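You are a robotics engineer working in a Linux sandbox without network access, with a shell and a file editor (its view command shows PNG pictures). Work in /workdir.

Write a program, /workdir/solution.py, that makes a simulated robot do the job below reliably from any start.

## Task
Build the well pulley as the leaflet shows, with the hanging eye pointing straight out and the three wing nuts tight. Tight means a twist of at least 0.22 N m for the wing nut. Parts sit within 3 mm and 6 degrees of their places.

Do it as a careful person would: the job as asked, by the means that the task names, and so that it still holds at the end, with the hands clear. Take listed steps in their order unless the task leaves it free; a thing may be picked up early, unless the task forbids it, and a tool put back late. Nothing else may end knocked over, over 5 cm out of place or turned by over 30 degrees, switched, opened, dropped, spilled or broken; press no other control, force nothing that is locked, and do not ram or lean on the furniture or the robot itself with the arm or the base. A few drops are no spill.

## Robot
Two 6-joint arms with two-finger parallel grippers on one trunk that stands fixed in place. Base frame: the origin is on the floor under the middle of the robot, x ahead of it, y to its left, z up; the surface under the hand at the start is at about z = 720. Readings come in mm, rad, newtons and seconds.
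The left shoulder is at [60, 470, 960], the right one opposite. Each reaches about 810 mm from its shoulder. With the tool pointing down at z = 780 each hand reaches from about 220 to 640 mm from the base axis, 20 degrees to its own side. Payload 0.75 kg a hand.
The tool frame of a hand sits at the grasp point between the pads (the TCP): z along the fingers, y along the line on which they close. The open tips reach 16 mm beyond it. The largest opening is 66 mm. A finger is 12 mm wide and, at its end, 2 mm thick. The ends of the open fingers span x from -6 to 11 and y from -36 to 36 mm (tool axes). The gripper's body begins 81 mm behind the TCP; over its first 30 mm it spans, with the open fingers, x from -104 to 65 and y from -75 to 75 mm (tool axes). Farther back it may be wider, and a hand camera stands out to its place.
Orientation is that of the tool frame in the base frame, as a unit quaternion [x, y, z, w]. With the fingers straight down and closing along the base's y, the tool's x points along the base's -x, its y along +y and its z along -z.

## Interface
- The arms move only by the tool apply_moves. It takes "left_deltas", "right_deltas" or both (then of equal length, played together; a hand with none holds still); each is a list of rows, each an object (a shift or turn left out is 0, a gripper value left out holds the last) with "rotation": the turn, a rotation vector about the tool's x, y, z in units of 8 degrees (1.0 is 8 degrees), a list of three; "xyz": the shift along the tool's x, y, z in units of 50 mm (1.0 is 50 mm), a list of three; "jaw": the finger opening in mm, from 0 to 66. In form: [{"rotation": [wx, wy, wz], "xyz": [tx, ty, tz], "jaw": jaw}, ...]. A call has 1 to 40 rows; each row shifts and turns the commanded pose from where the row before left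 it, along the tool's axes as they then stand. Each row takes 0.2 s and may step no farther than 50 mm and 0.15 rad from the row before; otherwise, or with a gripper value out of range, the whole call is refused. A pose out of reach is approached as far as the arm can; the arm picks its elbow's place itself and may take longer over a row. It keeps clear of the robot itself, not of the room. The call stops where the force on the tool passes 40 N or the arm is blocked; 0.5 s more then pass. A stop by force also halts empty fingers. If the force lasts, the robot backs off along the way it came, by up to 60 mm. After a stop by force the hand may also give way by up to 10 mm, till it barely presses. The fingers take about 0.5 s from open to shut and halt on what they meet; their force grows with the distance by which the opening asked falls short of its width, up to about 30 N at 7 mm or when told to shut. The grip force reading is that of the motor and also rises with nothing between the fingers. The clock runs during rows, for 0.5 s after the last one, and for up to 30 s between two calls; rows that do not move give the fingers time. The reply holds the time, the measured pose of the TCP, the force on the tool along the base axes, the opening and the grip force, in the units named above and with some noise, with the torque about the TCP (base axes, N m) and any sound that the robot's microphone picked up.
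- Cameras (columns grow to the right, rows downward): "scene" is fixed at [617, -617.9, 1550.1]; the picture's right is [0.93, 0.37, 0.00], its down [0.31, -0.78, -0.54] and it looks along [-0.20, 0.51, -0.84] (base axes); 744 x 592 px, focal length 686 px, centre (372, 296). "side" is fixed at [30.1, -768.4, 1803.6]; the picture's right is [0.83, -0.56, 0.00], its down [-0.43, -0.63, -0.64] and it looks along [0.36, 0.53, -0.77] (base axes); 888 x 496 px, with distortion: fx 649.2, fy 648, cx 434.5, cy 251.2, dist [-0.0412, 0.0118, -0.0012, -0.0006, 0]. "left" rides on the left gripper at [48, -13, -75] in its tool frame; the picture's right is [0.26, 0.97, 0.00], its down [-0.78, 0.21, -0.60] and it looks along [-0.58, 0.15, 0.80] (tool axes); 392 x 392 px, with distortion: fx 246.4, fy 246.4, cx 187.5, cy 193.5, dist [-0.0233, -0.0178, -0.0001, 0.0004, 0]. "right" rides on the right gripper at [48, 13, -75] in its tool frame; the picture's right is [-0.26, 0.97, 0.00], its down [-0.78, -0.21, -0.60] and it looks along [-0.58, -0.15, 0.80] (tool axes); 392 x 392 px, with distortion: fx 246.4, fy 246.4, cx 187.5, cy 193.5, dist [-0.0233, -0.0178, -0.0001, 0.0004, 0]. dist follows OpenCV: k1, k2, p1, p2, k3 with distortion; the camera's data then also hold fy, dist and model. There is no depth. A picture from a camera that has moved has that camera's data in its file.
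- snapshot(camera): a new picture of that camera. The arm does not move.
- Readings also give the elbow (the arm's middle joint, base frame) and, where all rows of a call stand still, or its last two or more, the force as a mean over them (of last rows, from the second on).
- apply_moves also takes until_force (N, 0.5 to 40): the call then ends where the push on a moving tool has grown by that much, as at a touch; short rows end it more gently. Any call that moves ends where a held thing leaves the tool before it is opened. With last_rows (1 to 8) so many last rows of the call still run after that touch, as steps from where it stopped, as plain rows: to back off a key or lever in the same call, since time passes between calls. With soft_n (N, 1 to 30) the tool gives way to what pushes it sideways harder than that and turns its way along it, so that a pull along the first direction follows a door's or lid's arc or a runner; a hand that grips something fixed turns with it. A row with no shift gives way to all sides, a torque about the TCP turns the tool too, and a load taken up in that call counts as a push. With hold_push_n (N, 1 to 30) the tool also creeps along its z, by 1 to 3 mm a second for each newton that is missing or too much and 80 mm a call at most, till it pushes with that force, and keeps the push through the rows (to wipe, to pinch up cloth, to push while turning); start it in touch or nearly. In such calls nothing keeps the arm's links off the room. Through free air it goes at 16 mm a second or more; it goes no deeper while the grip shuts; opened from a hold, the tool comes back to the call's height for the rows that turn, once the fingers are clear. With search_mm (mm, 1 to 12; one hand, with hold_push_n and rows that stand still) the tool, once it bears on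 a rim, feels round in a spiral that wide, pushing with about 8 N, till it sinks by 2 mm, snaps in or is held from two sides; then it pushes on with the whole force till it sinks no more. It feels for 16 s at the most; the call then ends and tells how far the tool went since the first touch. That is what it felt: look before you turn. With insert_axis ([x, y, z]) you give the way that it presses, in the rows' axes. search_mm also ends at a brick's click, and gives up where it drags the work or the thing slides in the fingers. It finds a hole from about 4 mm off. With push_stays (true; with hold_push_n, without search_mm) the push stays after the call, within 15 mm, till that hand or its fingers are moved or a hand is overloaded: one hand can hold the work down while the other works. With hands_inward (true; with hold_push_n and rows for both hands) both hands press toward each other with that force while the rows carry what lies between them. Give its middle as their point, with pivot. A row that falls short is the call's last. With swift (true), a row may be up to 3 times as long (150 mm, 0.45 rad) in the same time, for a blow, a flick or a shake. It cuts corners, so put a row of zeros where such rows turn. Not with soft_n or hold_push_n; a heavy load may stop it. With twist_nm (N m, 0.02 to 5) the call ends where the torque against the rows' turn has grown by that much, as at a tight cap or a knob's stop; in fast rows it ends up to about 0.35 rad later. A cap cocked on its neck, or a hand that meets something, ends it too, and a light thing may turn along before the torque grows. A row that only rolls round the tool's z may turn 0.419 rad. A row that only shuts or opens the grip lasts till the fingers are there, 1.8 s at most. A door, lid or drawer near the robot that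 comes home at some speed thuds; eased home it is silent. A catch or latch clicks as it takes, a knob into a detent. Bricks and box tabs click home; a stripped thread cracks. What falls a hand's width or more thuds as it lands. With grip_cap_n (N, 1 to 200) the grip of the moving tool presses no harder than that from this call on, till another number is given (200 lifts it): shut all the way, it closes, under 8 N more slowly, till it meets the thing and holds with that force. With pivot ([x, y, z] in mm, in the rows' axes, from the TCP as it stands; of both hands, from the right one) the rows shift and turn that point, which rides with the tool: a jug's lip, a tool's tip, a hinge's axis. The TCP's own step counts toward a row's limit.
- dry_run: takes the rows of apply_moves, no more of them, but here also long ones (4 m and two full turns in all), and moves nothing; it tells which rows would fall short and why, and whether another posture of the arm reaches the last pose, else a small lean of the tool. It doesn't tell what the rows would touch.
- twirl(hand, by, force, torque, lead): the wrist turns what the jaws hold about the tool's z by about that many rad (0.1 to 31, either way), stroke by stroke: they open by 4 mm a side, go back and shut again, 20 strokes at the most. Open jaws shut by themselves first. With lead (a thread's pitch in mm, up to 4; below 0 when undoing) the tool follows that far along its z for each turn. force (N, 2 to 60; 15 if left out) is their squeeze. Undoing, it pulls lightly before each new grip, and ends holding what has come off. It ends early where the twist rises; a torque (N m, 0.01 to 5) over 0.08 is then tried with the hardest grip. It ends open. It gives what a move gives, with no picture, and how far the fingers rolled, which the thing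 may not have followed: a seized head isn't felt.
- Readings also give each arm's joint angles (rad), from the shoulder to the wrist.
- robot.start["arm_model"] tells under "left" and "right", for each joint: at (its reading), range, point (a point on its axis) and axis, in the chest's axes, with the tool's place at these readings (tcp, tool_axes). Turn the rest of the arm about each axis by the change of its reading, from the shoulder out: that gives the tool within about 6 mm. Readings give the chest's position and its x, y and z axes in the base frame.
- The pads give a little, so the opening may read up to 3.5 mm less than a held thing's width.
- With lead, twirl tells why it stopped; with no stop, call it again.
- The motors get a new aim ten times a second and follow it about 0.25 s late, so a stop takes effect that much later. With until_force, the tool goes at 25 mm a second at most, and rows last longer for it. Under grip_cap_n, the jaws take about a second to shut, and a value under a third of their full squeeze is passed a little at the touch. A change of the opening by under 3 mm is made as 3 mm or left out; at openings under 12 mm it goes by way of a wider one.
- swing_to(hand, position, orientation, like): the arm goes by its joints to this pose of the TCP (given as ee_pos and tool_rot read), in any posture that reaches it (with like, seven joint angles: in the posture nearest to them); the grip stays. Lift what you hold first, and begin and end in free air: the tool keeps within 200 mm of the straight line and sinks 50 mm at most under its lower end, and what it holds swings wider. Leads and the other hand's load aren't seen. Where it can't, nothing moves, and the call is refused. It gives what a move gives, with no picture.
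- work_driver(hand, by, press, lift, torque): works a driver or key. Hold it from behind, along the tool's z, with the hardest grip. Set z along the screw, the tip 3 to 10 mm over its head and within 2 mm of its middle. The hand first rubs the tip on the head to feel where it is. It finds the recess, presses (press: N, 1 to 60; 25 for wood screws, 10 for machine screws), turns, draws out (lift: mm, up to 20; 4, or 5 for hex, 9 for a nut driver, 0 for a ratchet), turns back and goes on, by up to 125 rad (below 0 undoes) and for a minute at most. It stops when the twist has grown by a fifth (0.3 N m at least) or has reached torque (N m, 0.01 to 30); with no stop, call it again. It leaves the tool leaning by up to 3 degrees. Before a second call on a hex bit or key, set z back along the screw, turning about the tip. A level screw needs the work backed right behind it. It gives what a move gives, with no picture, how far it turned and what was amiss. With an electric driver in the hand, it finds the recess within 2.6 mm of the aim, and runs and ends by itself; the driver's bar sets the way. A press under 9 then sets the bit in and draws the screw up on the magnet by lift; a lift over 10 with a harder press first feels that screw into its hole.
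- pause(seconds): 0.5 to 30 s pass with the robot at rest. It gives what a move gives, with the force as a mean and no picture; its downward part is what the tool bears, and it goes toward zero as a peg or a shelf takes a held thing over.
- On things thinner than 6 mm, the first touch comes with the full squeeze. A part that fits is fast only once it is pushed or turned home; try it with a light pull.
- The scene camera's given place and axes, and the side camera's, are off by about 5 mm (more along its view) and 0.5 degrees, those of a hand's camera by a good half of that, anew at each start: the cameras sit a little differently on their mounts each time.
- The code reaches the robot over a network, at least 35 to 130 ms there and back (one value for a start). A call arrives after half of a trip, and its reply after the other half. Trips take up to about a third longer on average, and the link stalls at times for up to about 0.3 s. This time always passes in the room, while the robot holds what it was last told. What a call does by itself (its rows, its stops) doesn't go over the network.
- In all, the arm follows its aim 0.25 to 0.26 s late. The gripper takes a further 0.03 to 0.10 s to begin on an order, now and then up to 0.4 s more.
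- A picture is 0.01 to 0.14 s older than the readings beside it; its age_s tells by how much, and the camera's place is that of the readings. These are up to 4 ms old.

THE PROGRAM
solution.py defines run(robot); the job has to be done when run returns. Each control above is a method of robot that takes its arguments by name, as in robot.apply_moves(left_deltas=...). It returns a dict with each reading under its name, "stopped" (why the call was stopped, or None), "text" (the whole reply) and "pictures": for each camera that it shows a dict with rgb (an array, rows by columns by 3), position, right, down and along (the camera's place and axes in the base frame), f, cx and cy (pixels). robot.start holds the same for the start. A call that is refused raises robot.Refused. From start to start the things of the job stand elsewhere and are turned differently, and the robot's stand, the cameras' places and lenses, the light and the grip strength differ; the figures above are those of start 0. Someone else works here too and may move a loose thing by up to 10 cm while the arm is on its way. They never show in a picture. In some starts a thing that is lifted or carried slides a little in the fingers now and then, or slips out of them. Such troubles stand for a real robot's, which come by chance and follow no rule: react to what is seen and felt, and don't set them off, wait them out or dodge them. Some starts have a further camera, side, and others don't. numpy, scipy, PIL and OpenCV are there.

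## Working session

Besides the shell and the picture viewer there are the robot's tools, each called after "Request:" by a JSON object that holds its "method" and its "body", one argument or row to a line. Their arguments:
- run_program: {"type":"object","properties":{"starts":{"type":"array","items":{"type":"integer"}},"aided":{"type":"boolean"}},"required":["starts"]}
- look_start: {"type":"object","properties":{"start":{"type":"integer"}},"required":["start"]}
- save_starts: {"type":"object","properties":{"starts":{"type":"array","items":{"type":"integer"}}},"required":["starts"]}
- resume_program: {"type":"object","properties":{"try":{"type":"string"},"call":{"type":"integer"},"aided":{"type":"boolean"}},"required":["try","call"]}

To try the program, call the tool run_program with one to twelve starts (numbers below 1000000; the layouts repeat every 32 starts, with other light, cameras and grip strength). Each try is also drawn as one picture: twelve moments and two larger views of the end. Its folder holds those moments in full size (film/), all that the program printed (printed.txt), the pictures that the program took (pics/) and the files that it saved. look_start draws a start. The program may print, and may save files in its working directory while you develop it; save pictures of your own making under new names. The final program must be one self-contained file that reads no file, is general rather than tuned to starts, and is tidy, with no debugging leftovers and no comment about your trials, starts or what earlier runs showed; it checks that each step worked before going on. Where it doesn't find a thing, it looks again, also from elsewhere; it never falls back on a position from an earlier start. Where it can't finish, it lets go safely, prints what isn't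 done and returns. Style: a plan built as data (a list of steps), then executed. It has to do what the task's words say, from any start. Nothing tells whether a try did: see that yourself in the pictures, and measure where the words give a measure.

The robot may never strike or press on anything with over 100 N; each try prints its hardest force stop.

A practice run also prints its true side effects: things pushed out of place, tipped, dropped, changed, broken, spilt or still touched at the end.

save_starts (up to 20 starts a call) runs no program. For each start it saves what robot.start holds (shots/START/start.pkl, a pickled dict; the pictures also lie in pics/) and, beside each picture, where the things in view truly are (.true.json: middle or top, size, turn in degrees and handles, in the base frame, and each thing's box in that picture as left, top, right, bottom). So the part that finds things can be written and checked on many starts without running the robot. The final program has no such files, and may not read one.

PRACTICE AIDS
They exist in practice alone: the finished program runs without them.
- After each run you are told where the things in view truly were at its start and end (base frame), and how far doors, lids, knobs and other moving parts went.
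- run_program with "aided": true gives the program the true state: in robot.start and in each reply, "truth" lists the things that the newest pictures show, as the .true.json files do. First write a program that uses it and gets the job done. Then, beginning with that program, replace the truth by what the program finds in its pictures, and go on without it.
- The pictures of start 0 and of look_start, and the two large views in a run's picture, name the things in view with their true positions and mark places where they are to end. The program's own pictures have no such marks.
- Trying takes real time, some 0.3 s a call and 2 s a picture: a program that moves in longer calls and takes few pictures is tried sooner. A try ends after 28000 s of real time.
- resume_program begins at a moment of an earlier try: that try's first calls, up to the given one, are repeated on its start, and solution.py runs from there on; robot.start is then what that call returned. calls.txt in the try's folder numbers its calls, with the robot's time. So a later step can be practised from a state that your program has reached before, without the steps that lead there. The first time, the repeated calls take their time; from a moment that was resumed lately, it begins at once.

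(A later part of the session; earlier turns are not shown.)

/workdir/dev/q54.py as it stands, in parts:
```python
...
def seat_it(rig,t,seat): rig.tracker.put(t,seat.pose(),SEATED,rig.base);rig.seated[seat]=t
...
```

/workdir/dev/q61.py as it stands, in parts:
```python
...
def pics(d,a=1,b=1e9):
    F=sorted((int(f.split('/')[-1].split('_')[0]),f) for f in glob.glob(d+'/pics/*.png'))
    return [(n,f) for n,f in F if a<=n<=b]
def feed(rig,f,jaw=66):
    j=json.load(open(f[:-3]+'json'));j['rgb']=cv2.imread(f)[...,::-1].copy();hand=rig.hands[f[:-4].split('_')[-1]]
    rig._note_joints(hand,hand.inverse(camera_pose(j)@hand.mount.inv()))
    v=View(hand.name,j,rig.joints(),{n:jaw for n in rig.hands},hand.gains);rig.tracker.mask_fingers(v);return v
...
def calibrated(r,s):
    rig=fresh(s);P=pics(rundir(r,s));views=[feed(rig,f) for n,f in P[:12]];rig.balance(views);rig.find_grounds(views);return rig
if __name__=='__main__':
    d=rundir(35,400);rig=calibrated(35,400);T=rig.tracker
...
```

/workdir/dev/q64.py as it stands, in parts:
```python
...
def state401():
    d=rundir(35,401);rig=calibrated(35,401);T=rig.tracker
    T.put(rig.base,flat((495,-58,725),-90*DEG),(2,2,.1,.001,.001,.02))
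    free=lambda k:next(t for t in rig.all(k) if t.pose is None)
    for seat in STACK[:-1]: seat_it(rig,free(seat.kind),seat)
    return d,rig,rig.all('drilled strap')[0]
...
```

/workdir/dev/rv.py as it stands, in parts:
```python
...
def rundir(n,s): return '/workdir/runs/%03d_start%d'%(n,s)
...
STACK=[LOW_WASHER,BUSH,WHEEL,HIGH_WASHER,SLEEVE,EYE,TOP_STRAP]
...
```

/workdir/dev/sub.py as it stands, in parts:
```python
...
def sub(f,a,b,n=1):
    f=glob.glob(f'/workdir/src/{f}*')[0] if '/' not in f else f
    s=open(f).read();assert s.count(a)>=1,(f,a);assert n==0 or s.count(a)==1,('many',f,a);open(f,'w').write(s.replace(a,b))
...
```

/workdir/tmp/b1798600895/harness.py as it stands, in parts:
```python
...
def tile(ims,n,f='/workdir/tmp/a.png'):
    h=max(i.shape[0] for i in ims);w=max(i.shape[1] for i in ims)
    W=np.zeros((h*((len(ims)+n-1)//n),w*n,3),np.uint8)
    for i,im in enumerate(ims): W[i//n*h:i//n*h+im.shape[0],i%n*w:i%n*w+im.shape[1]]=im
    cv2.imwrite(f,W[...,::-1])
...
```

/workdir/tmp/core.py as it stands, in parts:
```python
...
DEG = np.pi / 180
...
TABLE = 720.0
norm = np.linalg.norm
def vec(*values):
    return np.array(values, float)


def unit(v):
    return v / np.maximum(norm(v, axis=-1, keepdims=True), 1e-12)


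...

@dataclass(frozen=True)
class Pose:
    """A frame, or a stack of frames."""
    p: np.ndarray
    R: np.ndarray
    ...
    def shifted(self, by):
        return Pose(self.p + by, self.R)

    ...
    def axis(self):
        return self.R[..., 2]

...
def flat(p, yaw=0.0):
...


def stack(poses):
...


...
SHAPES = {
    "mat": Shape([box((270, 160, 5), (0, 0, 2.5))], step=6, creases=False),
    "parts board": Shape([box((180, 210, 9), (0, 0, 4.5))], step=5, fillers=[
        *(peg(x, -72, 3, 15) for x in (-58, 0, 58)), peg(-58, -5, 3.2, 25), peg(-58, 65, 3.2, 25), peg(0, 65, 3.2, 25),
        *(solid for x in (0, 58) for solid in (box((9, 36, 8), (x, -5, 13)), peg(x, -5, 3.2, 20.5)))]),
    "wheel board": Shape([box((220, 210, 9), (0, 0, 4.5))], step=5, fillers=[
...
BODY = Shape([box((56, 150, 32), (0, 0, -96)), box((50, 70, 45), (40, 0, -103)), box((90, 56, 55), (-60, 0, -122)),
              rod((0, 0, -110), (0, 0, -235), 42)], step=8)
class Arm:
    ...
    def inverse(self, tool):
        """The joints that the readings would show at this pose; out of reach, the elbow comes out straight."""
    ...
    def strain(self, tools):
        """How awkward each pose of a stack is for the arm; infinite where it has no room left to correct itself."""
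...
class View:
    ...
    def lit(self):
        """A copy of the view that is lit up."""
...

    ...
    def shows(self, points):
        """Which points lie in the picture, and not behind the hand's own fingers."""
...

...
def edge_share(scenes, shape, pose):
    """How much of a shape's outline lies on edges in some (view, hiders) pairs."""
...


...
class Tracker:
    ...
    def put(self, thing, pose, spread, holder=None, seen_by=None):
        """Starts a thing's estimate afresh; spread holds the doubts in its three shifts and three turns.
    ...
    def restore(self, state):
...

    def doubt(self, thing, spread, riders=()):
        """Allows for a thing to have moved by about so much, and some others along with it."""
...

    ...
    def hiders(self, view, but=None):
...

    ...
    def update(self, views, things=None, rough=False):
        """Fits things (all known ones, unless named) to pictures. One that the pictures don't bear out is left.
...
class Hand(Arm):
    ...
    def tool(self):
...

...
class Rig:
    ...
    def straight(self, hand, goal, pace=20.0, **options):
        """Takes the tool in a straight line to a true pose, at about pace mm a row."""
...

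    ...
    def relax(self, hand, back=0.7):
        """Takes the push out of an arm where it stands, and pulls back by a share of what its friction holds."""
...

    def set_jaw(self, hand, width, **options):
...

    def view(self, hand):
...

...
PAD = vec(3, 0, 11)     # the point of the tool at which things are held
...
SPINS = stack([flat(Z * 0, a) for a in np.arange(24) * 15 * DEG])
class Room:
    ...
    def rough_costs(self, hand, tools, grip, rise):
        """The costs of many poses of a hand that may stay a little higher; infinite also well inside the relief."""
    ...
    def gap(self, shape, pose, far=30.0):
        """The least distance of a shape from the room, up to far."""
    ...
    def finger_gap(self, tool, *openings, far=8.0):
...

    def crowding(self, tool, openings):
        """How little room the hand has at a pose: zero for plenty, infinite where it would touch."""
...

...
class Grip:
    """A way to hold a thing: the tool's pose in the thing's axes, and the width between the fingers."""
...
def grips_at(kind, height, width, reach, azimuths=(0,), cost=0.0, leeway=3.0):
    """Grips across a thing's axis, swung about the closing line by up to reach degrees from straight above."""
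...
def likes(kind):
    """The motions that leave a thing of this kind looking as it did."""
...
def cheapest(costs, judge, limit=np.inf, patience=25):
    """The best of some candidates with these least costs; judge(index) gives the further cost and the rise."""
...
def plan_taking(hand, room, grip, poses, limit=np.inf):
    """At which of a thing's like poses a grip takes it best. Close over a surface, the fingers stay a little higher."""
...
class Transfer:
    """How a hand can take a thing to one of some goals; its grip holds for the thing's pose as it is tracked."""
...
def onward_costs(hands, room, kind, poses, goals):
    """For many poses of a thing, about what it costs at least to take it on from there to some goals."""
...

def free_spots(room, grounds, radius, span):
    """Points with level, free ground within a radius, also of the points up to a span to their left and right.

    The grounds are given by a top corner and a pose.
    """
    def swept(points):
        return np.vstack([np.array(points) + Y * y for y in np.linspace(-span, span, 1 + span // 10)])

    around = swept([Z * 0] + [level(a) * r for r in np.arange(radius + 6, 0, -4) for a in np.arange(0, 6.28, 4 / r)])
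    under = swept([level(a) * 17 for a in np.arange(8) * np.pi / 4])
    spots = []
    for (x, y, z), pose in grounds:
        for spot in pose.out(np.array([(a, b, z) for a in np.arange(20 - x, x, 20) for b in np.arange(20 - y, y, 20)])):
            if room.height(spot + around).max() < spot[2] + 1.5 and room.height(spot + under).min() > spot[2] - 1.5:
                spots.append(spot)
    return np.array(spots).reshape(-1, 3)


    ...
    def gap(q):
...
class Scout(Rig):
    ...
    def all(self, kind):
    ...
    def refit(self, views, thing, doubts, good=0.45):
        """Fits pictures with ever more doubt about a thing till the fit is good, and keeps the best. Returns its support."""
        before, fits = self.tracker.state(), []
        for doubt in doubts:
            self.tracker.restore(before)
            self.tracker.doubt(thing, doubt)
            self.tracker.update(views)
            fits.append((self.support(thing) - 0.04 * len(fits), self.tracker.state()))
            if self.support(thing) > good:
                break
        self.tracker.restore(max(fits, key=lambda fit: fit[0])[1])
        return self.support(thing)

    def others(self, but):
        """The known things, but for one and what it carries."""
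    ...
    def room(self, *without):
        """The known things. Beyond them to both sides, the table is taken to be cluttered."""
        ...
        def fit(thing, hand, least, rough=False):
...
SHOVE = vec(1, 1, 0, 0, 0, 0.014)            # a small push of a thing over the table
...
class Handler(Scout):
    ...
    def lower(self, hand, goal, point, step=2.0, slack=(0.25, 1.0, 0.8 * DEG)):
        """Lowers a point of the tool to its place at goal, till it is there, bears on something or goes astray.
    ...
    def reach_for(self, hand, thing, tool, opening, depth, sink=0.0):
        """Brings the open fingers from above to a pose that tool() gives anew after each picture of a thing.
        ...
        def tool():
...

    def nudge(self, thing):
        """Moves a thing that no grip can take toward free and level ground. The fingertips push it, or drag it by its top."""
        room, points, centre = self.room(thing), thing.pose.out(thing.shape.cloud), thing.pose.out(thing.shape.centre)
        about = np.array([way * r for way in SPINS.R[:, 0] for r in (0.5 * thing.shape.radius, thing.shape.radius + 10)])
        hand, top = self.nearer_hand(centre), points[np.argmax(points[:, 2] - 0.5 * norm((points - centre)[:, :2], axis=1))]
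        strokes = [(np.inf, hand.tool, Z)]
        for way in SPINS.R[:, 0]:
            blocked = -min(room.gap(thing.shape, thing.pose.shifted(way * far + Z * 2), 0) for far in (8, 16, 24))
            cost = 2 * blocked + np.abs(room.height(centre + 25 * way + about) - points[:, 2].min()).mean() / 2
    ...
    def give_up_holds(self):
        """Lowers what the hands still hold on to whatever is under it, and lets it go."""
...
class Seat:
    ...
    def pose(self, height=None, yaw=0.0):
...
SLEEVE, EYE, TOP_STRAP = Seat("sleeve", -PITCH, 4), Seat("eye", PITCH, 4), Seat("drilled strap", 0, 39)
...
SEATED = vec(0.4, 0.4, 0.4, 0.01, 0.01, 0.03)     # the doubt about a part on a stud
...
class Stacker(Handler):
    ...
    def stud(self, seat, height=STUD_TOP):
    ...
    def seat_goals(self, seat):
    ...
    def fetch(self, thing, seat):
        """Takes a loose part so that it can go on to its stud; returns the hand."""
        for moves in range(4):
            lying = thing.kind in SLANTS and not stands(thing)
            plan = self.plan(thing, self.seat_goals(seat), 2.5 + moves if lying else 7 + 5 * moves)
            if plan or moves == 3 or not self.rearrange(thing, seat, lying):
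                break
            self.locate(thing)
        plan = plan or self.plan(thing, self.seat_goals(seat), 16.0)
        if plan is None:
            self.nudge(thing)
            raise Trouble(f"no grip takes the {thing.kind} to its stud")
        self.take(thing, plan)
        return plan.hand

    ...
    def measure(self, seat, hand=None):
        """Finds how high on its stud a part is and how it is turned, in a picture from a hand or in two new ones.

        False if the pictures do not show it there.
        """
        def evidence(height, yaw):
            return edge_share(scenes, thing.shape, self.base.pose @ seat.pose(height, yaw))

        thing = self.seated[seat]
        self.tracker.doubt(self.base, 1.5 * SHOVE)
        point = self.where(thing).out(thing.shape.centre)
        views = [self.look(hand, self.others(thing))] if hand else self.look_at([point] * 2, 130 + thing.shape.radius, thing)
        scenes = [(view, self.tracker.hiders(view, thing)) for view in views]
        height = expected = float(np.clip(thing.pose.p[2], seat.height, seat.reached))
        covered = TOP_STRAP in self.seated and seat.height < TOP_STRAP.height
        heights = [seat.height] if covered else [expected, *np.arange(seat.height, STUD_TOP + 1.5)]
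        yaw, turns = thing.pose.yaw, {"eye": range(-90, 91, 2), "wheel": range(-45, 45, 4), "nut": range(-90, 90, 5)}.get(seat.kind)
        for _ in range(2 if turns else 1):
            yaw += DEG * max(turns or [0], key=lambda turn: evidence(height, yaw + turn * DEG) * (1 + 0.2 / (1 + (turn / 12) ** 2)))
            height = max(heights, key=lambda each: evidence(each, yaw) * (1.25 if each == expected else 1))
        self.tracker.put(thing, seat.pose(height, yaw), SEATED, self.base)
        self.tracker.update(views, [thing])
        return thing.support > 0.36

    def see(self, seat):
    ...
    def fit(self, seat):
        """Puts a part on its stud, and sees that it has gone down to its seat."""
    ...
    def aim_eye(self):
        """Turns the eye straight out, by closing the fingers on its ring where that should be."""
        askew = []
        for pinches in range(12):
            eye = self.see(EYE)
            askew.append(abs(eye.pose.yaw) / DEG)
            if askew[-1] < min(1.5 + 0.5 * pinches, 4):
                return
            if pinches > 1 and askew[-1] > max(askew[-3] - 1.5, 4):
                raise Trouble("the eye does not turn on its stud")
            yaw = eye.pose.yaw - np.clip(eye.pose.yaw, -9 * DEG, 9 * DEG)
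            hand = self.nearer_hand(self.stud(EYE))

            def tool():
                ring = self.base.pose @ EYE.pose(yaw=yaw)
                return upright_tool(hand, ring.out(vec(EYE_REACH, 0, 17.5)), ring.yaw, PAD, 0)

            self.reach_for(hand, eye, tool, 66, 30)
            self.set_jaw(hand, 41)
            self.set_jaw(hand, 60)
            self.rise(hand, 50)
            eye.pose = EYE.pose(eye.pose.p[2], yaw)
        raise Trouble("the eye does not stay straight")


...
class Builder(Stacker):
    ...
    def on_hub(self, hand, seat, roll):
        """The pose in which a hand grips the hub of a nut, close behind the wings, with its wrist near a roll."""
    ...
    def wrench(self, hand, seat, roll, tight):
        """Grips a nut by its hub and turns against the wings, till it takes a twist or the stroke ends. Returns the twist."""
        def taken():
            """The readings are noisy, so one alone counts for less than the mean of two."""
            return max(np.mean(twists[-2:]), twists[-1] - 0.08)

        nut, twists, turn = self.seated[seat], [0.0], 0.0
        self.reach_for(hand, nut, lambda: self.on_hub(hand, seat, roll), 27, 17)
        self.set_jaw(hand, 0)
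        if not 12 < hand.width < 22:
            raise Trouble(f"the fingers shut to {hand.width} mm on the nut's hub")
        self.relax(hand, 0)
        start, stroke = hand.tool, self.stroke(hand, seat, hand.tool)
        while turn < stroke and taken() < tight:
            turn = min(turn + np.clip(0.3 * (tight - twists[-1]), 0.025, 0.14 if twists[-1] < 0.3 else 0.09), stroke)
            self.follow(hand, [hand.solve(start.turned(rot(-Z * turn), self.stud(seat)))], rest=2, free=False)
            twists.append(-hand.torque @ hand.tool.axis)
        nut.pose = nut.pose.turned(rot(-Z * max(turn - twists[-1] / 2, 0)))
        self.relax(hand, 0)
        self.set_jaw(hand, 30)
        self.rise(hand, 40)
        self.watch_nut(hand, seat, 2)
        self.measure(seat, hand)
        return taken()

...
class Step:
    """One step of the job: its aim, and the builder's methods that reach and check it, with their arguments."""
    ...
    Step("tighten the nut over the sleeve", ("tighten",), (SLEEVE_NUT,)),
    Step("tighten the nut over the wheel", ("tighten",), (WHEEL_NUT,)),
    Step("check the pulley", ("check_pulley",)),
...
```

View /workdir/tmp/a.png

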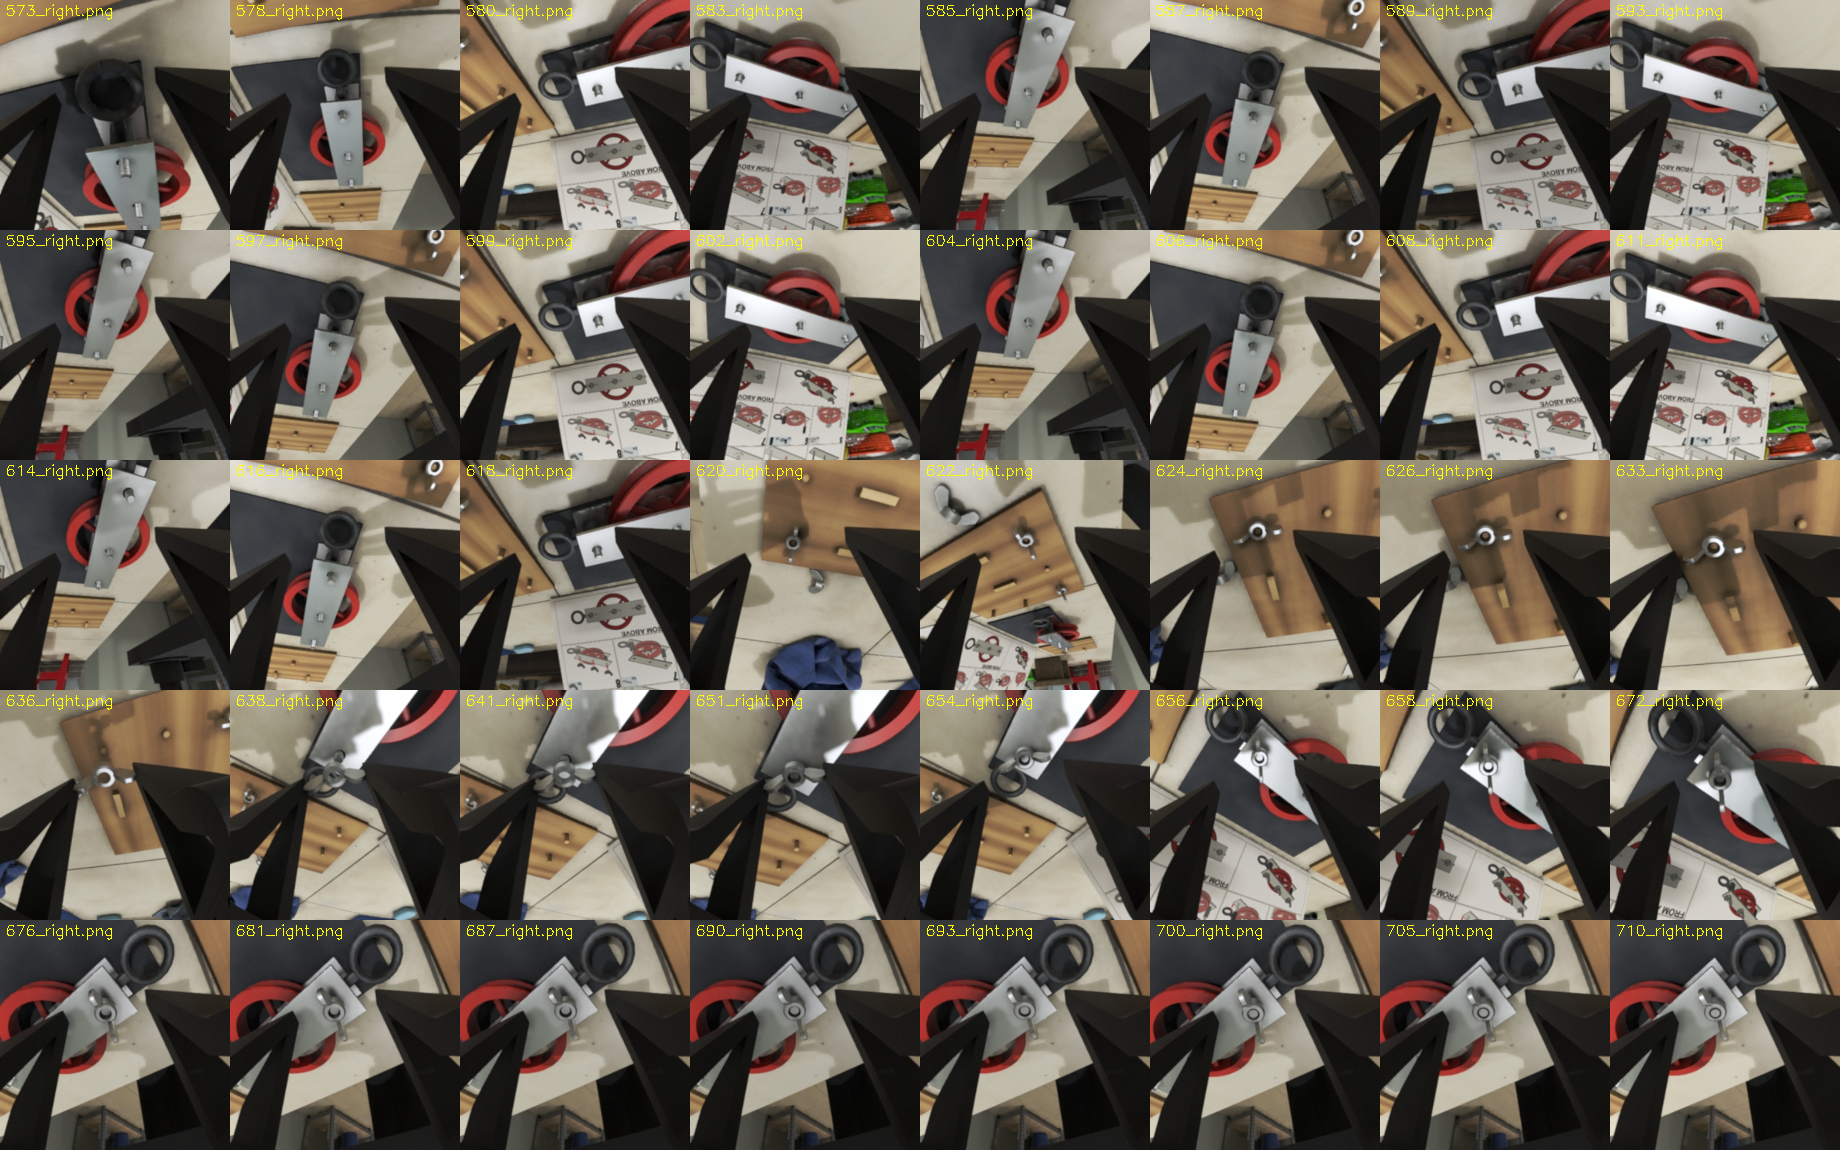

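```bash
cd /workdir/dev; cat > q66.py <<'E'
from q61 import *
from q54 import seat_it
import core
def state(s,base,yaw,nuts=False):
    d=rundir(35,s);rig=calibrated(35,s);T=rig.tracker
    for t in (rig.mat,rig.parts_board,rig.wheel_board): T.doubt(t,2*SHOVE)
    T.put(rig.base,flat((*base,725),yaw*DEG),(2,2,.1,.001,.001,.02))
    free=lambda k:next(t for t in rig.all(k) if t.pose is None)
    for seat in STACK: seat_it(rig,free(seat.kind),seat)
    return d,rig
def meas(rig,views,lit):
    T=rig.tracker;thing=rig.seated[EYE];saved=T.state()
    vs=[v.lit() if lit else v for v in views]
    scenes=[(v,T.hiders(v,thing)) for v in vs]
    ev=lambda y:edge_share(scenes,thing.shape,rig.base.pose@EYE.pose(yaw=y*DEG))
    ys=np.arange(-90,91,2);e=np.array([ev(y) for y in ys]);y=ys[np.argmax(e*(1+.2/(1+(ys/12)**2)))]
    T.put(thing,EYE.pose(yaw=y*DEG),SEATED,rig.base);T.update(vs,[thing])
    out='y%3d e%.2f other %.2f fit %5.1f sup %.2f'%(y,e.max(),e[abs(ys-y)>14].max(),thing.pose.yaw/DEG,thing.support)
    T.restore(saved);return out
if __name__=='__main__':
    d,rig=state(406,(449,-37),-91);P=dict(pics(d))
    for n in (583,585,593,595,602,604): print(n,'%.2f'%rig.refit([feed(rig,P[n])],rig.base,np.outer((1,3,6),SHOVE),.6),rig.base.pose.p,rig.base.pose.yaw/DEG)
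    for ns in [(553,555),(578,580),(587,589),(597,599),(606,608),(616,618),(583,),(656,658),(676,),(710,)]:
        views=[feed(rig,P[n]) for n in ns]
        for v in views: rig.tracker.doubt(rig.base,SHOVE);rig.tracker.update([v],rig.others(rig.seated[EYE]))
        print(ns,'|',meas(rig,views,0),'|',meas(rig,views,1))
    print([n for n in P if n>1000])
    for n in [n for n in P if n>1000]:
        v=feed(rig,P[n]);rig.tracker.doubt(rig.base,2*SHOVE);rig.tracker.update([v],rig.others(rig.seated[EYE]))
        if v.shows(rig.base.pose.out(vec(118,0,20)[None]))[0] and norm(v.pose.p-rig.stud(EYE))<200: print(n,v.name,'base %.1f'%(rig.base.pose.yaw/DEG),'|',meas(rig,[v],0),'|',meas(rig,[v],1))
E
python3 q66.py
```

```text
583 0.67 [450.6 -38.7 725. ] -88.57881815098143
585 0.73 [450.6 -38.1 725. ] -88.63096579395334
593 0.69 [450.5 -38.5 725. ] -88.4918217932798
595 0.71 [450.5 -37.9 725. ] -88.62219598398194
602 0.70 [450.4 -38.5 725. ] -88.47807598847176
604 0.72 [450.5 -37.9 725. ] -88.6167691256125
(553, 555) | y -2 e0.57 other 0.17 fit  -1.8 sup 0.58 | y -2 e0.63 other 0.22 fit  -1.2 sup 0.68
(578, 580) | y  2 e0.45 other 0.15 fit   3.6 sup 0.63 | y  2 e0.62 other 0.23 fit   3.5 sup 0.74
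(587, 589) | y  2 e0.45 other 0.15 fit   1.9 sup 0.41 | y  2 e0.57 other 0.20 fit   1.6 sup 0.52
(597, 599) | y  2 e0.48 other 0.15 fit   2.3 sup 0.49 | y  2 e0.58 other 0.20 fit   1.7 sup 0.58
(606, 608) | y  2 e0.47 other 0.17 fit   1.6 sup 0.44 | y  2 e0.57 other 0.24 fit   1.7 sup 0.56
(616, 618) | y  2 e0.48 other 0.14 fit   1.6 sup 0.43 | y  2 e0.58 other 0.19 fit   1.5 sup 0.54
(583,) | y  2 e0.53 other 0.25 fit   1.6 sup 0.49 | y  2 e0.59 other 0.29 fit   1.4 sup 0.52
(656, 658) | y  2 e0.45 other 0.13 fit   1.9 sup 0.44 | y  2 e0.54 other 0.18 fit   1.5 sup 0.50
(676,) | y  4 e0.49 other 0.16 fit   3.4 sup 0.74 | y  4 e0.56 other 0.17 fit   3.2 sup 0.79
(710,) | y  4 e0.49 other 0.14 fit   3.5 sup 0.76 | y  4 e0.55 other 0.17 fit   3.5 sup 0.83
[1001, 1005, 1010, 1015, 1021, 1024, 1030, 1035, 1038, 1044, 1049, 1054, 1060, 1066, 1071, 1073, 1076, 1078, 1081, 1083, 1096, 1100, 1102, 1110, 1150, 1151, 1153, 1155, 1167, 1201, 1202, 1207, 1209, 1212, 1214, 1229, 1234, 1236, 1253, 1278, 1279, 1281, 1283, 1295, 1312, 1313, 1319, 1321, 1325, 1327, 1341, 1346, 1348, 1363, 1404, 1405, 1413, 1415, 1417, 1419, 1421, 1424]
1071 right base -89.6 | y  2 e0.47 other 0.20 fit   1.8 sup 0.51 | y  2 e0.53 other 0.26 fit   2.1 sup 0.57
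1073 right base -89.7 | y  4 e0.49 other 0.16 fit   3.1 sup 0.53 | y  4 e0.59 other 0.22 fit   2.8 sup 0.53
1076 right base -89.6 | y  2 e0.54 other 0.18 fit   1.9 sup 0.41 | y  2 e0.60 other 0.21 fit   2.8 sup 0.47
1078 right base -89.9 | y  4 e0.53 other 0.18 fit   4.7 sup 0.69 | y  4 e0.53 other 0.18 fit   4.8 sup 0.71
1100 right base -88.9 | y  2 e0.33 other 0.12 fit   2.0 sup 0.28 | y  2 e0.40 other 0.14 fit   3.0 sup 0.33
1102 right base -88.9 | y  0 e0.26 other 0.11 fit   0.0 sup 0.29 | y  0 e0.30 other 0.14 fit   0.0 sup 0.27
1150 right base -89.8 | y  2 e0.41 other 0.15 fit   2.1 sup 0.37 | y  2 e0.52 other 0.26 fit   2.3 sup 0.44
1151 right base -89.8 | y  2 e0.42 other 0.13 fit   5.3 sup 0.73 | y  2 e0.50 other 0.23 fit   5.4 sup 0.84
1153 right base -89.7 | y  2 e0.43 other 0.14 fit   0.5 sup 0.44 | y  2 e0.50 other 0.25 fit   0.8 sup 0.53
1155 right base -89.8 | y  2 e0.44 other 0.14 fit   1.8 sup 0.42 | y  2 e0.50 other 0.27 fit   3.6 sup 0.65
1167 right base -89.6 | y  2 e0.42 other 0.14 fit   1.2 sup 0.34 | y  2 e0.51 other 0.27 fit   4.3 sup 0.89
1201 right base -90.3 | y  2 e0.41 other 0.19 fit   1.9 sup 0.41 | y  2 e0.44 other 0.25 fit   1.7 sup 0.36
1202 right base -90.3 | y  2 e0.41 other 0.20 fit   1.8 sup 0.37 | y  4 e0.45 other 0.26 fit   4.0 sup 0.29
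1212 right base -90.4 | y  2 e0.37 other 0.14 fit   2.0 sup 0.35 | y  2 e0.52 other 0.21 fit   1.6 sup 0.45
1214 right base -90.4 | y  0 e0.38 other 0.13 fit  -0.1 sup 0.42 | y  0 e0.48 other 0.19 fit   0.2 sup 0.47
1229 right base -90.3 | y  4 e0.42 other 0.16 fit   3.5 sup 0.72 | y  4 e0.60 other 0.24 fit   4.7 sup 0.37
1404 right base -91.1 | y  4 e0.53 other 0.21 fit   3.1 sup 0.78 | y  4 e0.53 other 0.22 fit   3.1 sup 0.78
1405 right base -91.1 | y  4 e0.52 other 0.21 fit   3.0 sup 0.81 | y  4 e0.52 other 0.23 fit   3.0 sup 0.81
1413 right base -91.5 | y  2 e0.45 other 0.11 fit   1.2 sup 0.46 | y  2 e0.55 other 0.19 fit   1.4 sup 0.52
1415 right base -91.3 | y  2 e0.67 other 0.23 fit   3.8 sup 0.97 | y  2 e0.67 other 0.23 fit   3.8 sup 0.97
```

```bash
cd /workdir/dev; python3 - <<'E'
from sub import *
# the eye
sub('p9a','''        scenes = [(view, self.tracker.hiders(view, thing)) for view in views]
        height = expected = float(np.clip(thing.pose.p[2], seat.height, seat.reached))
        covered = TOP_STRAP in self.seated and seat.height < TOP_STRAP.height
''','''        covered = TOP_STRAP in self.seated and seat.height < TOP_STRAP.height
        views = [view.lit() if covered and thing.dark else view for view in views]
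        scenes = [(view, self.tracker.hiders(view, thing)) for view in views]
        height = expected = float(np.clip(thing.pose.p[2], seat.height, seat.reached))
''')
sub('p9a','''        self.tracker.put(thing, seat.pose(height, yaw), SEATED, self.base)
        self.tracker.update(views, [thing])
        return thing.support > 0.36
''','''        before, fits = self.tracker.state(), []
        for turn in (0, -1.5, 1.5, -3, 3) if seat is EYE else (0,):
            self.tracker.restore(before)
            self.tracker.put(thing, seat.pose(height, yaw + turn * DEG), SEATED, self.base)
            self.tracker.update(views, [thing])
            fits.append((thing.support, self.tracker.state()))
        self.tracker.restore(max(fits, key=lambda fit: fit[0])[1])
        return thing.support > 0.36
''')
# the hub
sub('p9b','''        self.reach_for(hand, nut, lambda: self.on_hub(hand, seat, roll), 27, 17)
''','''        self.reach_for(hand, nut, lambda: self.on_hub(hand, seat, roll), 27, 17)
        # A hand that leans meets the strap with its lower finger, and goes deeper once the fingers are closer.
        if abs(hand.tool.R[2, 1]) > 0.17:
            self.set_jaw(hand, 18)
            self.lower(hand, hand.tool.shifted(-Z * 5), PAD, 1.5)
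            self.relax(hand)
''')
sub('p9c','''    Step("tighten the nut over the wheel", ("tighten",), (WHEEL_NUT,)),''','''    Step("take up the slack under the middle nut", ("see", "run_down"), (WHEEL_NUT,)),
    Step("tighten the nut over the wheel", ("tighten",), (WHEEL_NUT,)),''')
E
cat ../src/p*.py > ../tmp/core.py
cat > q67.py <<'E'
from q66 import *
def meas2(rig,views):
    saved=rig.tracker.state();rig.look_at=lambda *a:views;t=rig.seated[EYE];t.pose=EYE.pose();t0=time.time()
    ok=rig.measure(EYE);out='%5.1f/%.2f'%(t.pose.yaw/DEG,t.support);rig.tracker.restore(saved);return out
d,rig=state(406,(449,-37),-91);P=dict(pics(d))
for n in (583,585,593,595,602,604): rig.refit([feed(rig,P[n])],rig.base,np.outer((1,3,6),SHOVE),.6)
for ns in [(553,555),(578,580),(587,589),(597,599),(606,608),(616,618),(583,),(656,658),(676,),(710,),(1071,1073),(1076,1078),(1150,1151),(1212,1214),(1413,1415)]:
    views=[feed(rig,P[n]) for n in ns]
    for v in views: rig.tracker.doubt(rig.base,2*SHOVE);rig.tracker.update([v],rig.others(rig.seated[EYE]))
    print(ns,'|',meas(rig,views,0),'|',meas2(rig,views))
E
python3 q67.py
```

```text
(553, 555) | y -2 e0.57 other 0.17 fit  -1.8 sup 0.58 |  -2.4/0.76
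(578, 580) | y  2 e0.46 other 0.14 fit   3.6 sup 0.62 |   3.0/0.74
(587, 589) | y  2 e0.46 other 0.15 fit   2.0 sup 0.47 |   3.2/0.68
(597, 599) | y  2 e0.49 other 0.14 fit   2.6 sup 0.57 |   3.8/0.74
(606, 608) | y  2 e0.48 other 0.16 fit   2.0 sup 0.41 |   4.9/0.75
(616, 618) | y  2 e0.48 other 0.14 fit   1.7 sup 0.45 |   3.9/0.69
(583,) | y  2 e0.53 other 0.26 fit   1.7 sup 0.49 |   0.7/0.65
(656, 658) | y  2 e0.45 other 0.13 fit   1.9 sup 0.44 |   4.6/0.82
(676,) | y  4 e0.49 other 0.16 fit   3.4 sup 0.73 |   4.5/0.81
(710,) | y  4 e0.48 other 0.15 fit   3.6 sup 0.76 |   4.6/0.84
(1071, 1073) | y  2 e0.49 other 0.17 fit   1.1 sup 0.51 |   3.3/0.76
(1076, 1078) | y  2 e0.54 other 0.22 fit   1.8 sup 0.43 |   4.6/0.66
(1150, 1151) | y  2 e0.43 other 0.15 fit   5.5 sup 0.71 |  -2.1/0.85
(1212, 1214) | y  0 e0.38 other 0.13 fit   0.0 sup 0.39 |  -2.1/0.81
(1413, 1415) | y  2 e0.56 other 0.16 fit   3.7 sup 0.66 |   4.3/0.76
```

```bash
cd /workdir; grep -h "wrench 0" runs/03[34]_start*/log.txt | sed -e 's/ studded strap.*//' | awk '{s=$2" "$3" "$4" "$5" "$6" "$7":";n=0;for(i=8;i<=NF;i++){if(split($i,a,"/")==4){if(!n)f=a[1];n++;l=a[1];if(i==NF-1)t=a[2];if(n==1)w=a[4]}};print s,f,"->",l,"last twist",t,"w",w}' | head -70; grep -h "hub\|TROUBLE" runs/03[34]_start*/log.txt | cut -c1-170 | head -50
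```

```text
wrench 0 right tilt 12 88/-0.08/-2/15: 88 -> 166 last twist -0.02 w 15
wrench 0 right tilt 13 -26/-0.04/-0/14: -26 -> 44 last twist 0.21 w 14
wrench 0 right tilt 12 26/0.04/4/14: 26 -> 55 last twist 0.41 w 14
wrench 0 right tilt 1 9/0.04/-3/14: 9 -> 9 last twist -0.02 w 14
wrench 0 left tilt 10 104/0.03/1/14: 104 -> 36 last twist 0.00 w 14
wrench 0 left tilt 9 47/-0.04/2/14: 47 -> -21 last twist 0.14 w 14
wrench 0 left tilt 10 170/-0.00/-1/14: 170 -> 123 last twist 0.43 w 14
wrench 0 right tilt 0 57/-0.01/7/14: 57 -> 165 last twist 0.02 w 14
wrench 0 left tilt 7 133/-0.01/2/14: 133 -> 87 last twist 0.45 w 14
wrench 0 left tilt 2 149/-0.01/-2/14: 149 -> -11 last twist 0.38 w 14
wrench 0 left tilt 1 11/-0.00/1/14: 11 -> -11 last twist 0.33 w 14
wrench 0 left tilt 3 9/-0.07/-0/14: 9 -> -10 last twist 0.40 w 14
wrench 0 right tilt 1 34/0.02/0/14: 34 -> 166 last twist 0.20 w 14
wrench 0 left tilt 11 -58/-0.04/0/15: -58 -> -94 last twist 0.39 w 15
wrench 0 left tilt 11 -51/-0.00/7/15: -51 -> -122 last twist 0.08 w 15
wrench 0 left tilt 11 69/-0.07/-0/14: 69 -> 5 last twist 0.13 w 14
wrench 0 left tilt 13 18/-0.06/3/14: 18 -> -35 last twist 0.43 w 14
wrench 0 left tilt 5 73/-0.01/1/14: 73 -> -22 last twist 0.05 w 14
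wrench 0 left tilt 5 168/0.00/3/14: 168 -> 90 last twist 0.38 w 14
wrench 0 right tilt 4 24/-0.06/2/14: 24 -> 169 last twist 0.29 w 14
wrench 0 right tilt 3 -34/-0.03/-0/14: -34 -> -9 last twist 0.41 w 14
wrench 0 right tilt 14 73/0.05/0/15: 73 -> 151 last twist 0.05 w 15
wrench 0 right tilt 14 -42/-0.02/3/15: -42 -> 23 last twist 0.01 w 14
wrench 0 right tilt 13 8/-0.01/5/15: 8 -> 66 last twist 0.42 w 15
wrench 0 right tilt 0 37/-0.06/3/14: 37 -> 169 last twist 0.15 w 14
wrench 0 left tilt 5 122/-0.07/4/14: 122 -> 80 last twist 0.44 w 14
[189|51] TROUBLE  the left hand did not get there: stopped in row 8 (left hand): the held thing left the tool; the commanded pose is now the measured one t341 cpu46 wall3
[718|138] TROUBLE  no grip takes the nut to its stud t1062 cpu80 wall1505
[62|23] TROUBLE  the right hand did not get there: stopped in row 12 (right hand): the held thing left the tool; the commanded pose is now the measured one t148 cpu35 wal
[1389|283] TROUBLE  the eye does not stay straight t2148 cpu139 wall2613
[1717|345] TROUBLE  the eye does not stay straight t2574 cpu159 wall3023
[2061|407] TROUBLE  the eye does not stay straight t3008 cpu181 wall3408
[2399|469] TROUBLE  the eye does not stay straight t3456 cpu201 wall3809
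[2721|531] TROUBLE  the eye does not stay straight t3877 cpu221 wall4176
[2805|548] TROUBLE  the left hand did not get there: stopped in row 2 (left hand): the held thing left the tool; the commanded pose is now the measured one t3982 cpu227 w
[3175|604] TROUBLE  the fingers met something on their way to the eye t4566 cpu246 wall4746
[3645|656] TROUBLE  the right hand did not get there: stopped in row 2 (right hand): the held thing left the tool; the commanded pose is now the measured one t5288 cpu265
[3732|673] TROUBLE  the right hand did not get there: stopped in row 2 (right hand): the held thing left the tool; the commanded pose is now the measured one t5430 cpu272
[538|115] TROUBLE  no grip takes the nut to its stud t826 cpu62 wall1062
[568|122] TROUBLE  no grip takes the nut to its stud t882 cpu67 wall1113
[1412|296] TROUBLE  the eye does not stay straight t2165 cpu127 wall2690
[1687|358] TROUBLE  the left hand cannot reach [510.  42. 820.] t2654 cpu150 wall3225
[1698|362] TROUBLE  the left hand cannot reach [510.  41. 820.] t2693 cpu153 wall3253
[1709|366] TROUBLE  the left hand cannot reach [510.  42. 820.] t2731 cpu155 wall3281
[1719|370] TROUBLE  the left hand cannot reach [510.  41. 820.] t2768 cpu157 wall3307
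[1730|374] TROUBLE  the left hand cannot reach [510.  41. 820.] t2806 cpu158 wall3337
[1741|378] TROUBLE  the left hand cannot reach [510.  41. 820.] t2844 cpu160 wall3366
[1752|382] TROUBLE  the left hand cannot reach [510.  41. 820.] t2881 cpu162 wall3394
[1763|386] TROUBLE  the left hand cannot reach [510.  41. 820.] t2919 cpu164 wall3422
[1774|390] TROUBLE  the left hand cannot reach [510.  41. 820.] t2957 cpu166 wall3451
[1249|256] TROUBLE  the left hand did not get there: stopped in row 1 (left hand): the force on the tool passed its limit at 40 N (the readings are from after the stop); 
[705|147] TROUBLE  the fingers shut to 0.0 mm on the nut t1110 cpu75 wall1334
[893|187] TROUBLE  no grip takes the nut to its stud t1446 cpu95 wall1789
[920|194] TROUBLE  the fingers shut to 14.2 mm on the nut t1500 cpu101 wall1839
[406|85] TROUBLE  the right hand did not get there: stopped in row 11 (right hand): the held thing left the tool; the commanded pose is now the measured one t619 cpu53 wa
[441|97] TROUBLE  the right hand did not get there: stopped in row 12 (right hand): the held thing left the tool; the commanded pose is now the measured one t695 cpu59 wa
[477|110] TROUBLE  the right hand did not get there: stopped in row 10 (right hand): the held thing left the tool; the commanded pose is now the measured one t771 cpu65 w
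[651|151] TROUBLE  no grip takes the nut to its stud t1053 cpu83 wall1258
[1054|238] TROUBLE  the nut has swivelled too far in the fingers t1677 cpu113 wall2139
[982|197] TROUBLE  the fingers met something on their way to the nut t1535 cpu89 wall2229
[1154|236] TROUBLE  the right hand did not get there: stopped in row 2 (right hand): the force on the tool passed its limit at 40 N (the readings are from after the stop)
```

```bash
cd /workdir/dev; cat > q67.py <<'E'
from q66 import *
def meas2(rig,views):
    def look_at(*a):
        for v in views: rig.tracker.update([v],rig.others(t))
        return views
    saved=rig.tracker.state();rig.look_at=look_at;t=rig.seated[EYE];t.pose=EYE.pose()
    ok=rig.measure(EYE);out='%5.1f/%.2f'%(t.pose.yaw/DEG,t.support);rig.tracker.restore(saved);return out
def test(s,base,yaw,warm,sets):
    d,rig=state(s,base,yaw);P=dict(pics(d));print(s)
    for n in warm: rig.refit([feed(rig,P[n])],rig.base,np.outer((1,3,6),SHOVE),.6)
    for ns in sets:
        views=[feed(rig,P[n]) for n in ns];new=meas2(rig,views)
        for v in views: rig.tracker.doubt(rig.base,1.5*SHOVE);rig.tracker.update([v],rig.others(rig.seated[EYE]))
        print(ns,'|',meas(rig,views,0),'|',new)
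test(406,(449,-37),-91,(583,585,593,595,602,604),[(553,555),(578,580),(587,589),(597,599),(606,608),(616,618),(656,658),(1071,1073),(1076,1078),(1150,1151),(1212,1214),(1413,1415)])
P=[n for n,f in pics(rundir(35,400))];i=P.index(2237)
test(400,(419,-103),-102,P[i:i+4]*2,[P[i:i+2],P[i+2:i+4],[2269,2271]])
E
python3 q67.py
```

```text
406
(553, 555) | y -2 e0.57 other 0.16 fit  -1.8 sup 0.61 |  -2.5/0.58
(578, 580) | y  2 e0.45 other 0.15 fit   3.6 sup 0.62 |   3.5/0.72
(587, 589) | y  2 e0.46 other 0.15 fit   1.9 sup 0.41 |   4.0/0.54
(597, 599) | y  2 e0.48 other 0.14 fit   2.5 sup 0.54 |   3.1/0.74
(606, 608) | y  2 e0.48 other 0.17 fit   1.7 sup 0.45 |   3.5/0.73
(616, 618) | y  2 e0.48 other 0.14 fit   1.5 sup 0.44 |   3.6/0.56
(656, 658) | y  2 e0.45 other 0.13 fit   2.0 sup 0.44 |   4.1/0.82
(1071, 1073) | y  2 e0.49 other 0.17 fit   1.1 sup 0.51 |   1.3/0.54
(1076, 1078) | y  2 e0.54 other 0.22 fit   1.8 sup 0.43 |   4.2/0.51
(1150, 1151) | y  2 e0.43 other 0.14 fit   5.6 sup 0.71 |   4.7/0.85
(1212, 1214) | y  0 e0.38 other 0.13 fit  -0.0 sup 0.40 |   0.6/0.46
(1413, 1415) | y  2 e0.56 other 0.16 fit   2.8 sup 0.54 |   3.9/0.75
400
[2237, 2239] | y -2 e0.51 other 0.20 fit  -1.8 sup 0.60 |  -1.0/0.65
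[2241, 2243] | y  0 e0.62 other 0.19 fit   0.7 sup 1.00 |   0.5/0.97
[2269, 2271] | y  0 e0.65 other 0.13 fit   0.5 sup 0.92 |   0.6/0.95
```

```bash
cd /workdir/dev; python3 - <<'E'
from sub import *
sub('p9a','''        askew = []
        for pinches in range(12):''','''        askew, yaw = [], None
        for pinches in range(12):''')
sub('p9a','''            yaw = eye.pose.yaw - np.clip(eye.pose.yaw, -9 * DEG, 9 * DEG)
''','''            miss = np.clip(0.7 * (eye.pose.yaw - yaw), -3 * DEG, 3 * DEG) if pinches else 0
            yaw = eye.pose.yaw - np.clip(eye.pose.yaw + miss, -9 * DEG, 9 * DEG)
''')
sub('p5','''

@dataclass
class Reach:''','''# These do not carry the drilled strap, but they drag it.
END_GRIPS = [Grip(grip.tool.shifted(X * along), grip.width, 0.0, 4.0)
             for grip in grips_at("drilled strap", 2.5, 44, 42, (90,)) for along in (-78, -45, 45, 78)]


@dataclass
class Reach:''')
sub('p5','''def free_spots(''','''def plan_drag(hands, room, pose, goals):
    """The best way to drag the drilled strap to where one grip takes it on to some goals: the transfer and its shift, or None."""
    def judge(index):
        ways = np.outer(np.linspace(0, 1, 9)[1:], shifts[index]) + Z * 8
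        clear = all(room.gap(SHAPES[kind], pose.shifted(way), 1) > least_gap for way in ways)
        return max(room.crowding(tool.shifted(way), grip.openings) for way in ways) if clear else np.inf, 0

    kind, best, limit = "drilled strap", None, np.inf
    alike, least_gap = likes(kind), min(room.gap(SHAPES[kind], pose.shifted(Z * 8), 1), 1) - 1
    shifts = np.array([way * far for way in SPINS.R[:, 0] for far in range(30, 200, 20)])
    ends = flat((*pose.p[:2], TABLE + 9), pose.yaw).shifted(shifts)
    onward = onward_costs(hands, room, kind, Pose(ends.p, np.tile(ends.R, (len(shifts), 1, 1))), goals) / 3 + norm(shifts, axis=1) / 80
    for hand in hands:
        for grip in END_GRIPS:
            take = plan_taking(hand, room, grip, pose @ alike, limit - onward.min())
            if take:
                tool = (pose @ alike[take.index] @ grip.tool).shifted(Z * take.rise)
                sideways = 1 - unit(shifts) @ unit(tool.out(PAD) - pose.p)
                costs = take.cost + onward + 3 * sideways + room.rough_costs(hand, stack([tool.shifted(each) for each in shifts]), grip, 8)
                reach = cheapest(costs, judge, limit, 12)
                if reach:
                    best, limit = (Transfer(reach.cost, hand, alike[take.index], grip, take.rise), shifts[reach.index]), reach.cost
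    return best


def free_spots(''')
sub('p8','''    def nudge(self, thing):''','''    def drag(self, strap, goals):
        """Drags the drilled strap by an end, to where a grip takes it on to some goals. False if there is no such way."""
        found = plan_drag(self.hands.values(), self.room(strap), strap.pose, goals)
        if found:
            plan, shift = found
            try:
                self.take(strap, plan, 8)
                self.straight(plan.hand, plan.hand.tool.shifted(shift), 5, free=False)
            finally:
                self.give_up_holds()
        return found is not None

    def nudge(self, thing):''')
sub('p9a','''            self.nudge(thing)
''','''            if not (seat is TOP_STRAP and self.drag(thing, self.seat_goals(seat))):
                self.nudge(thing)
''')
E
cat ../src/p*.py > ../tmp/core.py; sed -n '/^class Pose/,/^def stack/p' ../src/p1_geometry.py
cat > q68.py <<'E'
from q64 import *
d,rig,strap=state401()
for p,yaw in [((565,-15),96),((577,-20),94),((571,3),102),((415,-50),90),((415,-20),80),((590,-60),90),((575,-100),90)]:
    strap.pose=flat((*p,725 if p[0]>480 else 720),yaw*DEG);t0=time.time()
    f=plan_drag(rig.hands.values(),rig.room(strap),strap.pose,rig.seat_goals(TOP_STRAP))
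    if not f: print(p,None,time.time()-t0);continue
    pl,sh=f;tool=strap.pose@pl.like@pl.grip.tool
    print(p,pl.hand.name,'%.1f'%pl.cost,'pad',tool.out(PAD),'tilt %.0f'%(180-tool.tilt/DEG),'shift',sh,'%.1fs'%(time.time()-t0),end=' ')
    strap.pose=strap.pose.shifted(sh+Z*(725-strap.pose.p[2]));q=rig.plan(strap,rig.seat_goals(TOP_STRAP),22);print('then',q and (q.hand.name,round(q.cost,1)))
E
python3 q68.py
```

```text
class Pose:
    """A frame, or a stack of frames."""
    p: np.ndarray
    R: np.ndarray

    def __matmul__(self, other):
        return Pose(self.p + (self.R @ other.p[..., None])[..., 0], self.R @ other.R)

    def __getitem__(self, index):
        return Pose(self.p[index], self.R[index])

    def inv(self):
        return Pose(-self.R.T @ self.p, self.R.T)

    def out(self, points):
        """Points of this frame in the outer frame."""
        return points @ self.R.T + self.p

    def into(self, points):
        return (points - self.p) @ self.R

    def shifted(self, by):
        return Pose(self.p + by, self.R)

    def turned(self, R, about=None):
        about = self.p if about is None else about
        return Pose(about + R @ (self.p - about), R @ self.R)

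    def nudged(self, twist):
        return Pose(self.p + twist[:3], rot(twist[3:]) @ self.R)

    def toward(self, other, share):
        return Pose(self.p + (other.p - self.p) * share, rot(rotvec(other.R @ self.R.T) * share) @ self.R)

    @property
    def axis(self):
        return self.R[..., 2]

    @property
    def yaw(self):
        return heading(self.R[:, 0])

    @property
    def tilt(self):
        return between(self.axis, Z)


def flat(p, yaw=0.0):
    return Pose(vec(*p), rot(Z * yaw))


def stack(poses):
(565, -15) None 0.10396623611450195
(577, -20) None 0.07986593246459961
(571, 3) None 0.13417792320251465
(415, -50) left 1.3 pad [415.   28.  722.5] tilt 0 shift [-0. 30.  0.] 0.9s then ('left', np.float64(3.2))
(415, -20) right 1.5 pad [401.5 -96.8 722.5] tilt 0 shift [ -7.8 -29.    0. ] 1.0s then None
(590, -60) None 0.10281085968017578
(575, -100) right 1.8 pad [ 575.  -178.   727.5] tilt 12 shift [  0. -30.   0.] 0.3s then None
```

```bash
cd /workdir/dev; cat > q69.py <<'E'
from q64 import *
d,rig,strap=state401();h=rig.left;print(h.upper,h.fore,h.palm)
strap.pose=flat((565,-15,725),96*DEG);room=rig.room(strap)
for g in END_GRIPS:
    for like in likes('drilled strap')[:2]:
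        tool=strap.pose@like@g.tool
        if tool.out(PAD)[1]>50 and tool.axis[1]<0.01:
            print(tool.out(PAD),'sw %.0f cam %s'%(180-tool.tilt/DEG,'high' if tool.R[2,0]>0 else 'low'),'q',(h.inverse(tool)/DEG).round(),'strain %.1f %.1f'%(h.strain(tool),h.strain(tool.shifted(Z*25))),'body %.0f fing %.1f'%(room.gap(BODY,tool),room.finger_gap(tool.shifted(Z*3),*g.openings)))
E
python3 q69.py
```

```text
305.8513854799419 300.062693449219 199.72546157162836
[556.8  62.6 727.5] sw 42 cam high q [-29.  75.  47. -52.  44. -91.] strain 0.9 0.9 body 5 fing -1.2
[556.8  62.6 727.5] sw 36 cam high q [ -30.   75.   43.  -41.   46. -101.] strain 0.7 0.7 body 20 fing -1.2
[556.8  62.6 727.5] sw 30 cam high q [ -32.   76.   38.  -31.   51. -111.] strain 0.6 0.6 body 30 fing -1.1
[556.8  62.6 727.5] sw 24 cam high q [ -33.   79.   31.  -22.   57. -119.] strain 8.9 0.7 body 30 fing -0.9
[556.8  62.6 727.5] sw 18 cam high q [ -35.   83.   20.  -15.   66. -126.] strain inf inf body 30 fing -0.6
[556.8  62.6 727.5] sw 12 cam high q [ -36.   93.    0.   -9.   79. -131.] strain inf inf body 30 fing -0.3
[556.8  62.6 727.5] sw 6 cam high q [ -38.   92.    0.   -4.   84. -133.] strain inf inf body 30 fing 0.1
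[556.8  62.6 727.5] sw 0 cam low q [ -39.   92.    0.    0.   88. -135.] strain inf inf body 30 fing 0.5
[556.8  62.6 727.5] sw 0 cam low q [-40.  92.   0.   0.  88.  44.] strain inf inf body 30 fing 0.5
[556.8  62.6 727.5] sw 6 cam low q [-38.  92.   0.  -4.  84.  46.] strain inf inf body 30 fing 0.0
[556.8  62.6 727.5] sw 12 cam low q [-37.  92.   0.  -9.  80.  48.] strain inf inf body 30 fing -0.4
[556.8  62.6 727.5] sw 18 cam low q [-35.  85.  16. -15.  68.  53.] strain inf inf body 30 fing -0.8
[556.8  62.6 727.5] sw 24 cam low q [-34.  80.  28. -22.  58.  60.] strain inf 0.6 body 30 fing -1.1
[556.8  62.6 727.5] sw 30 cam low q [-32.  77.  36. -30.  51.  68.] strain 0.6 0.5 body 30 fing -1.3
[556.8  62.6 727.5] sw 36 cam low q [-31.  75.  42. -40.  47.  77.] strain 0.6 0.6 body 30 fing -1.5
[556.8  62.6 727.5] sw 42 cam low q [-29.  75.  46. -51.  45.  88.] strain 0.9 0.9 body 25 fing -1.5
```

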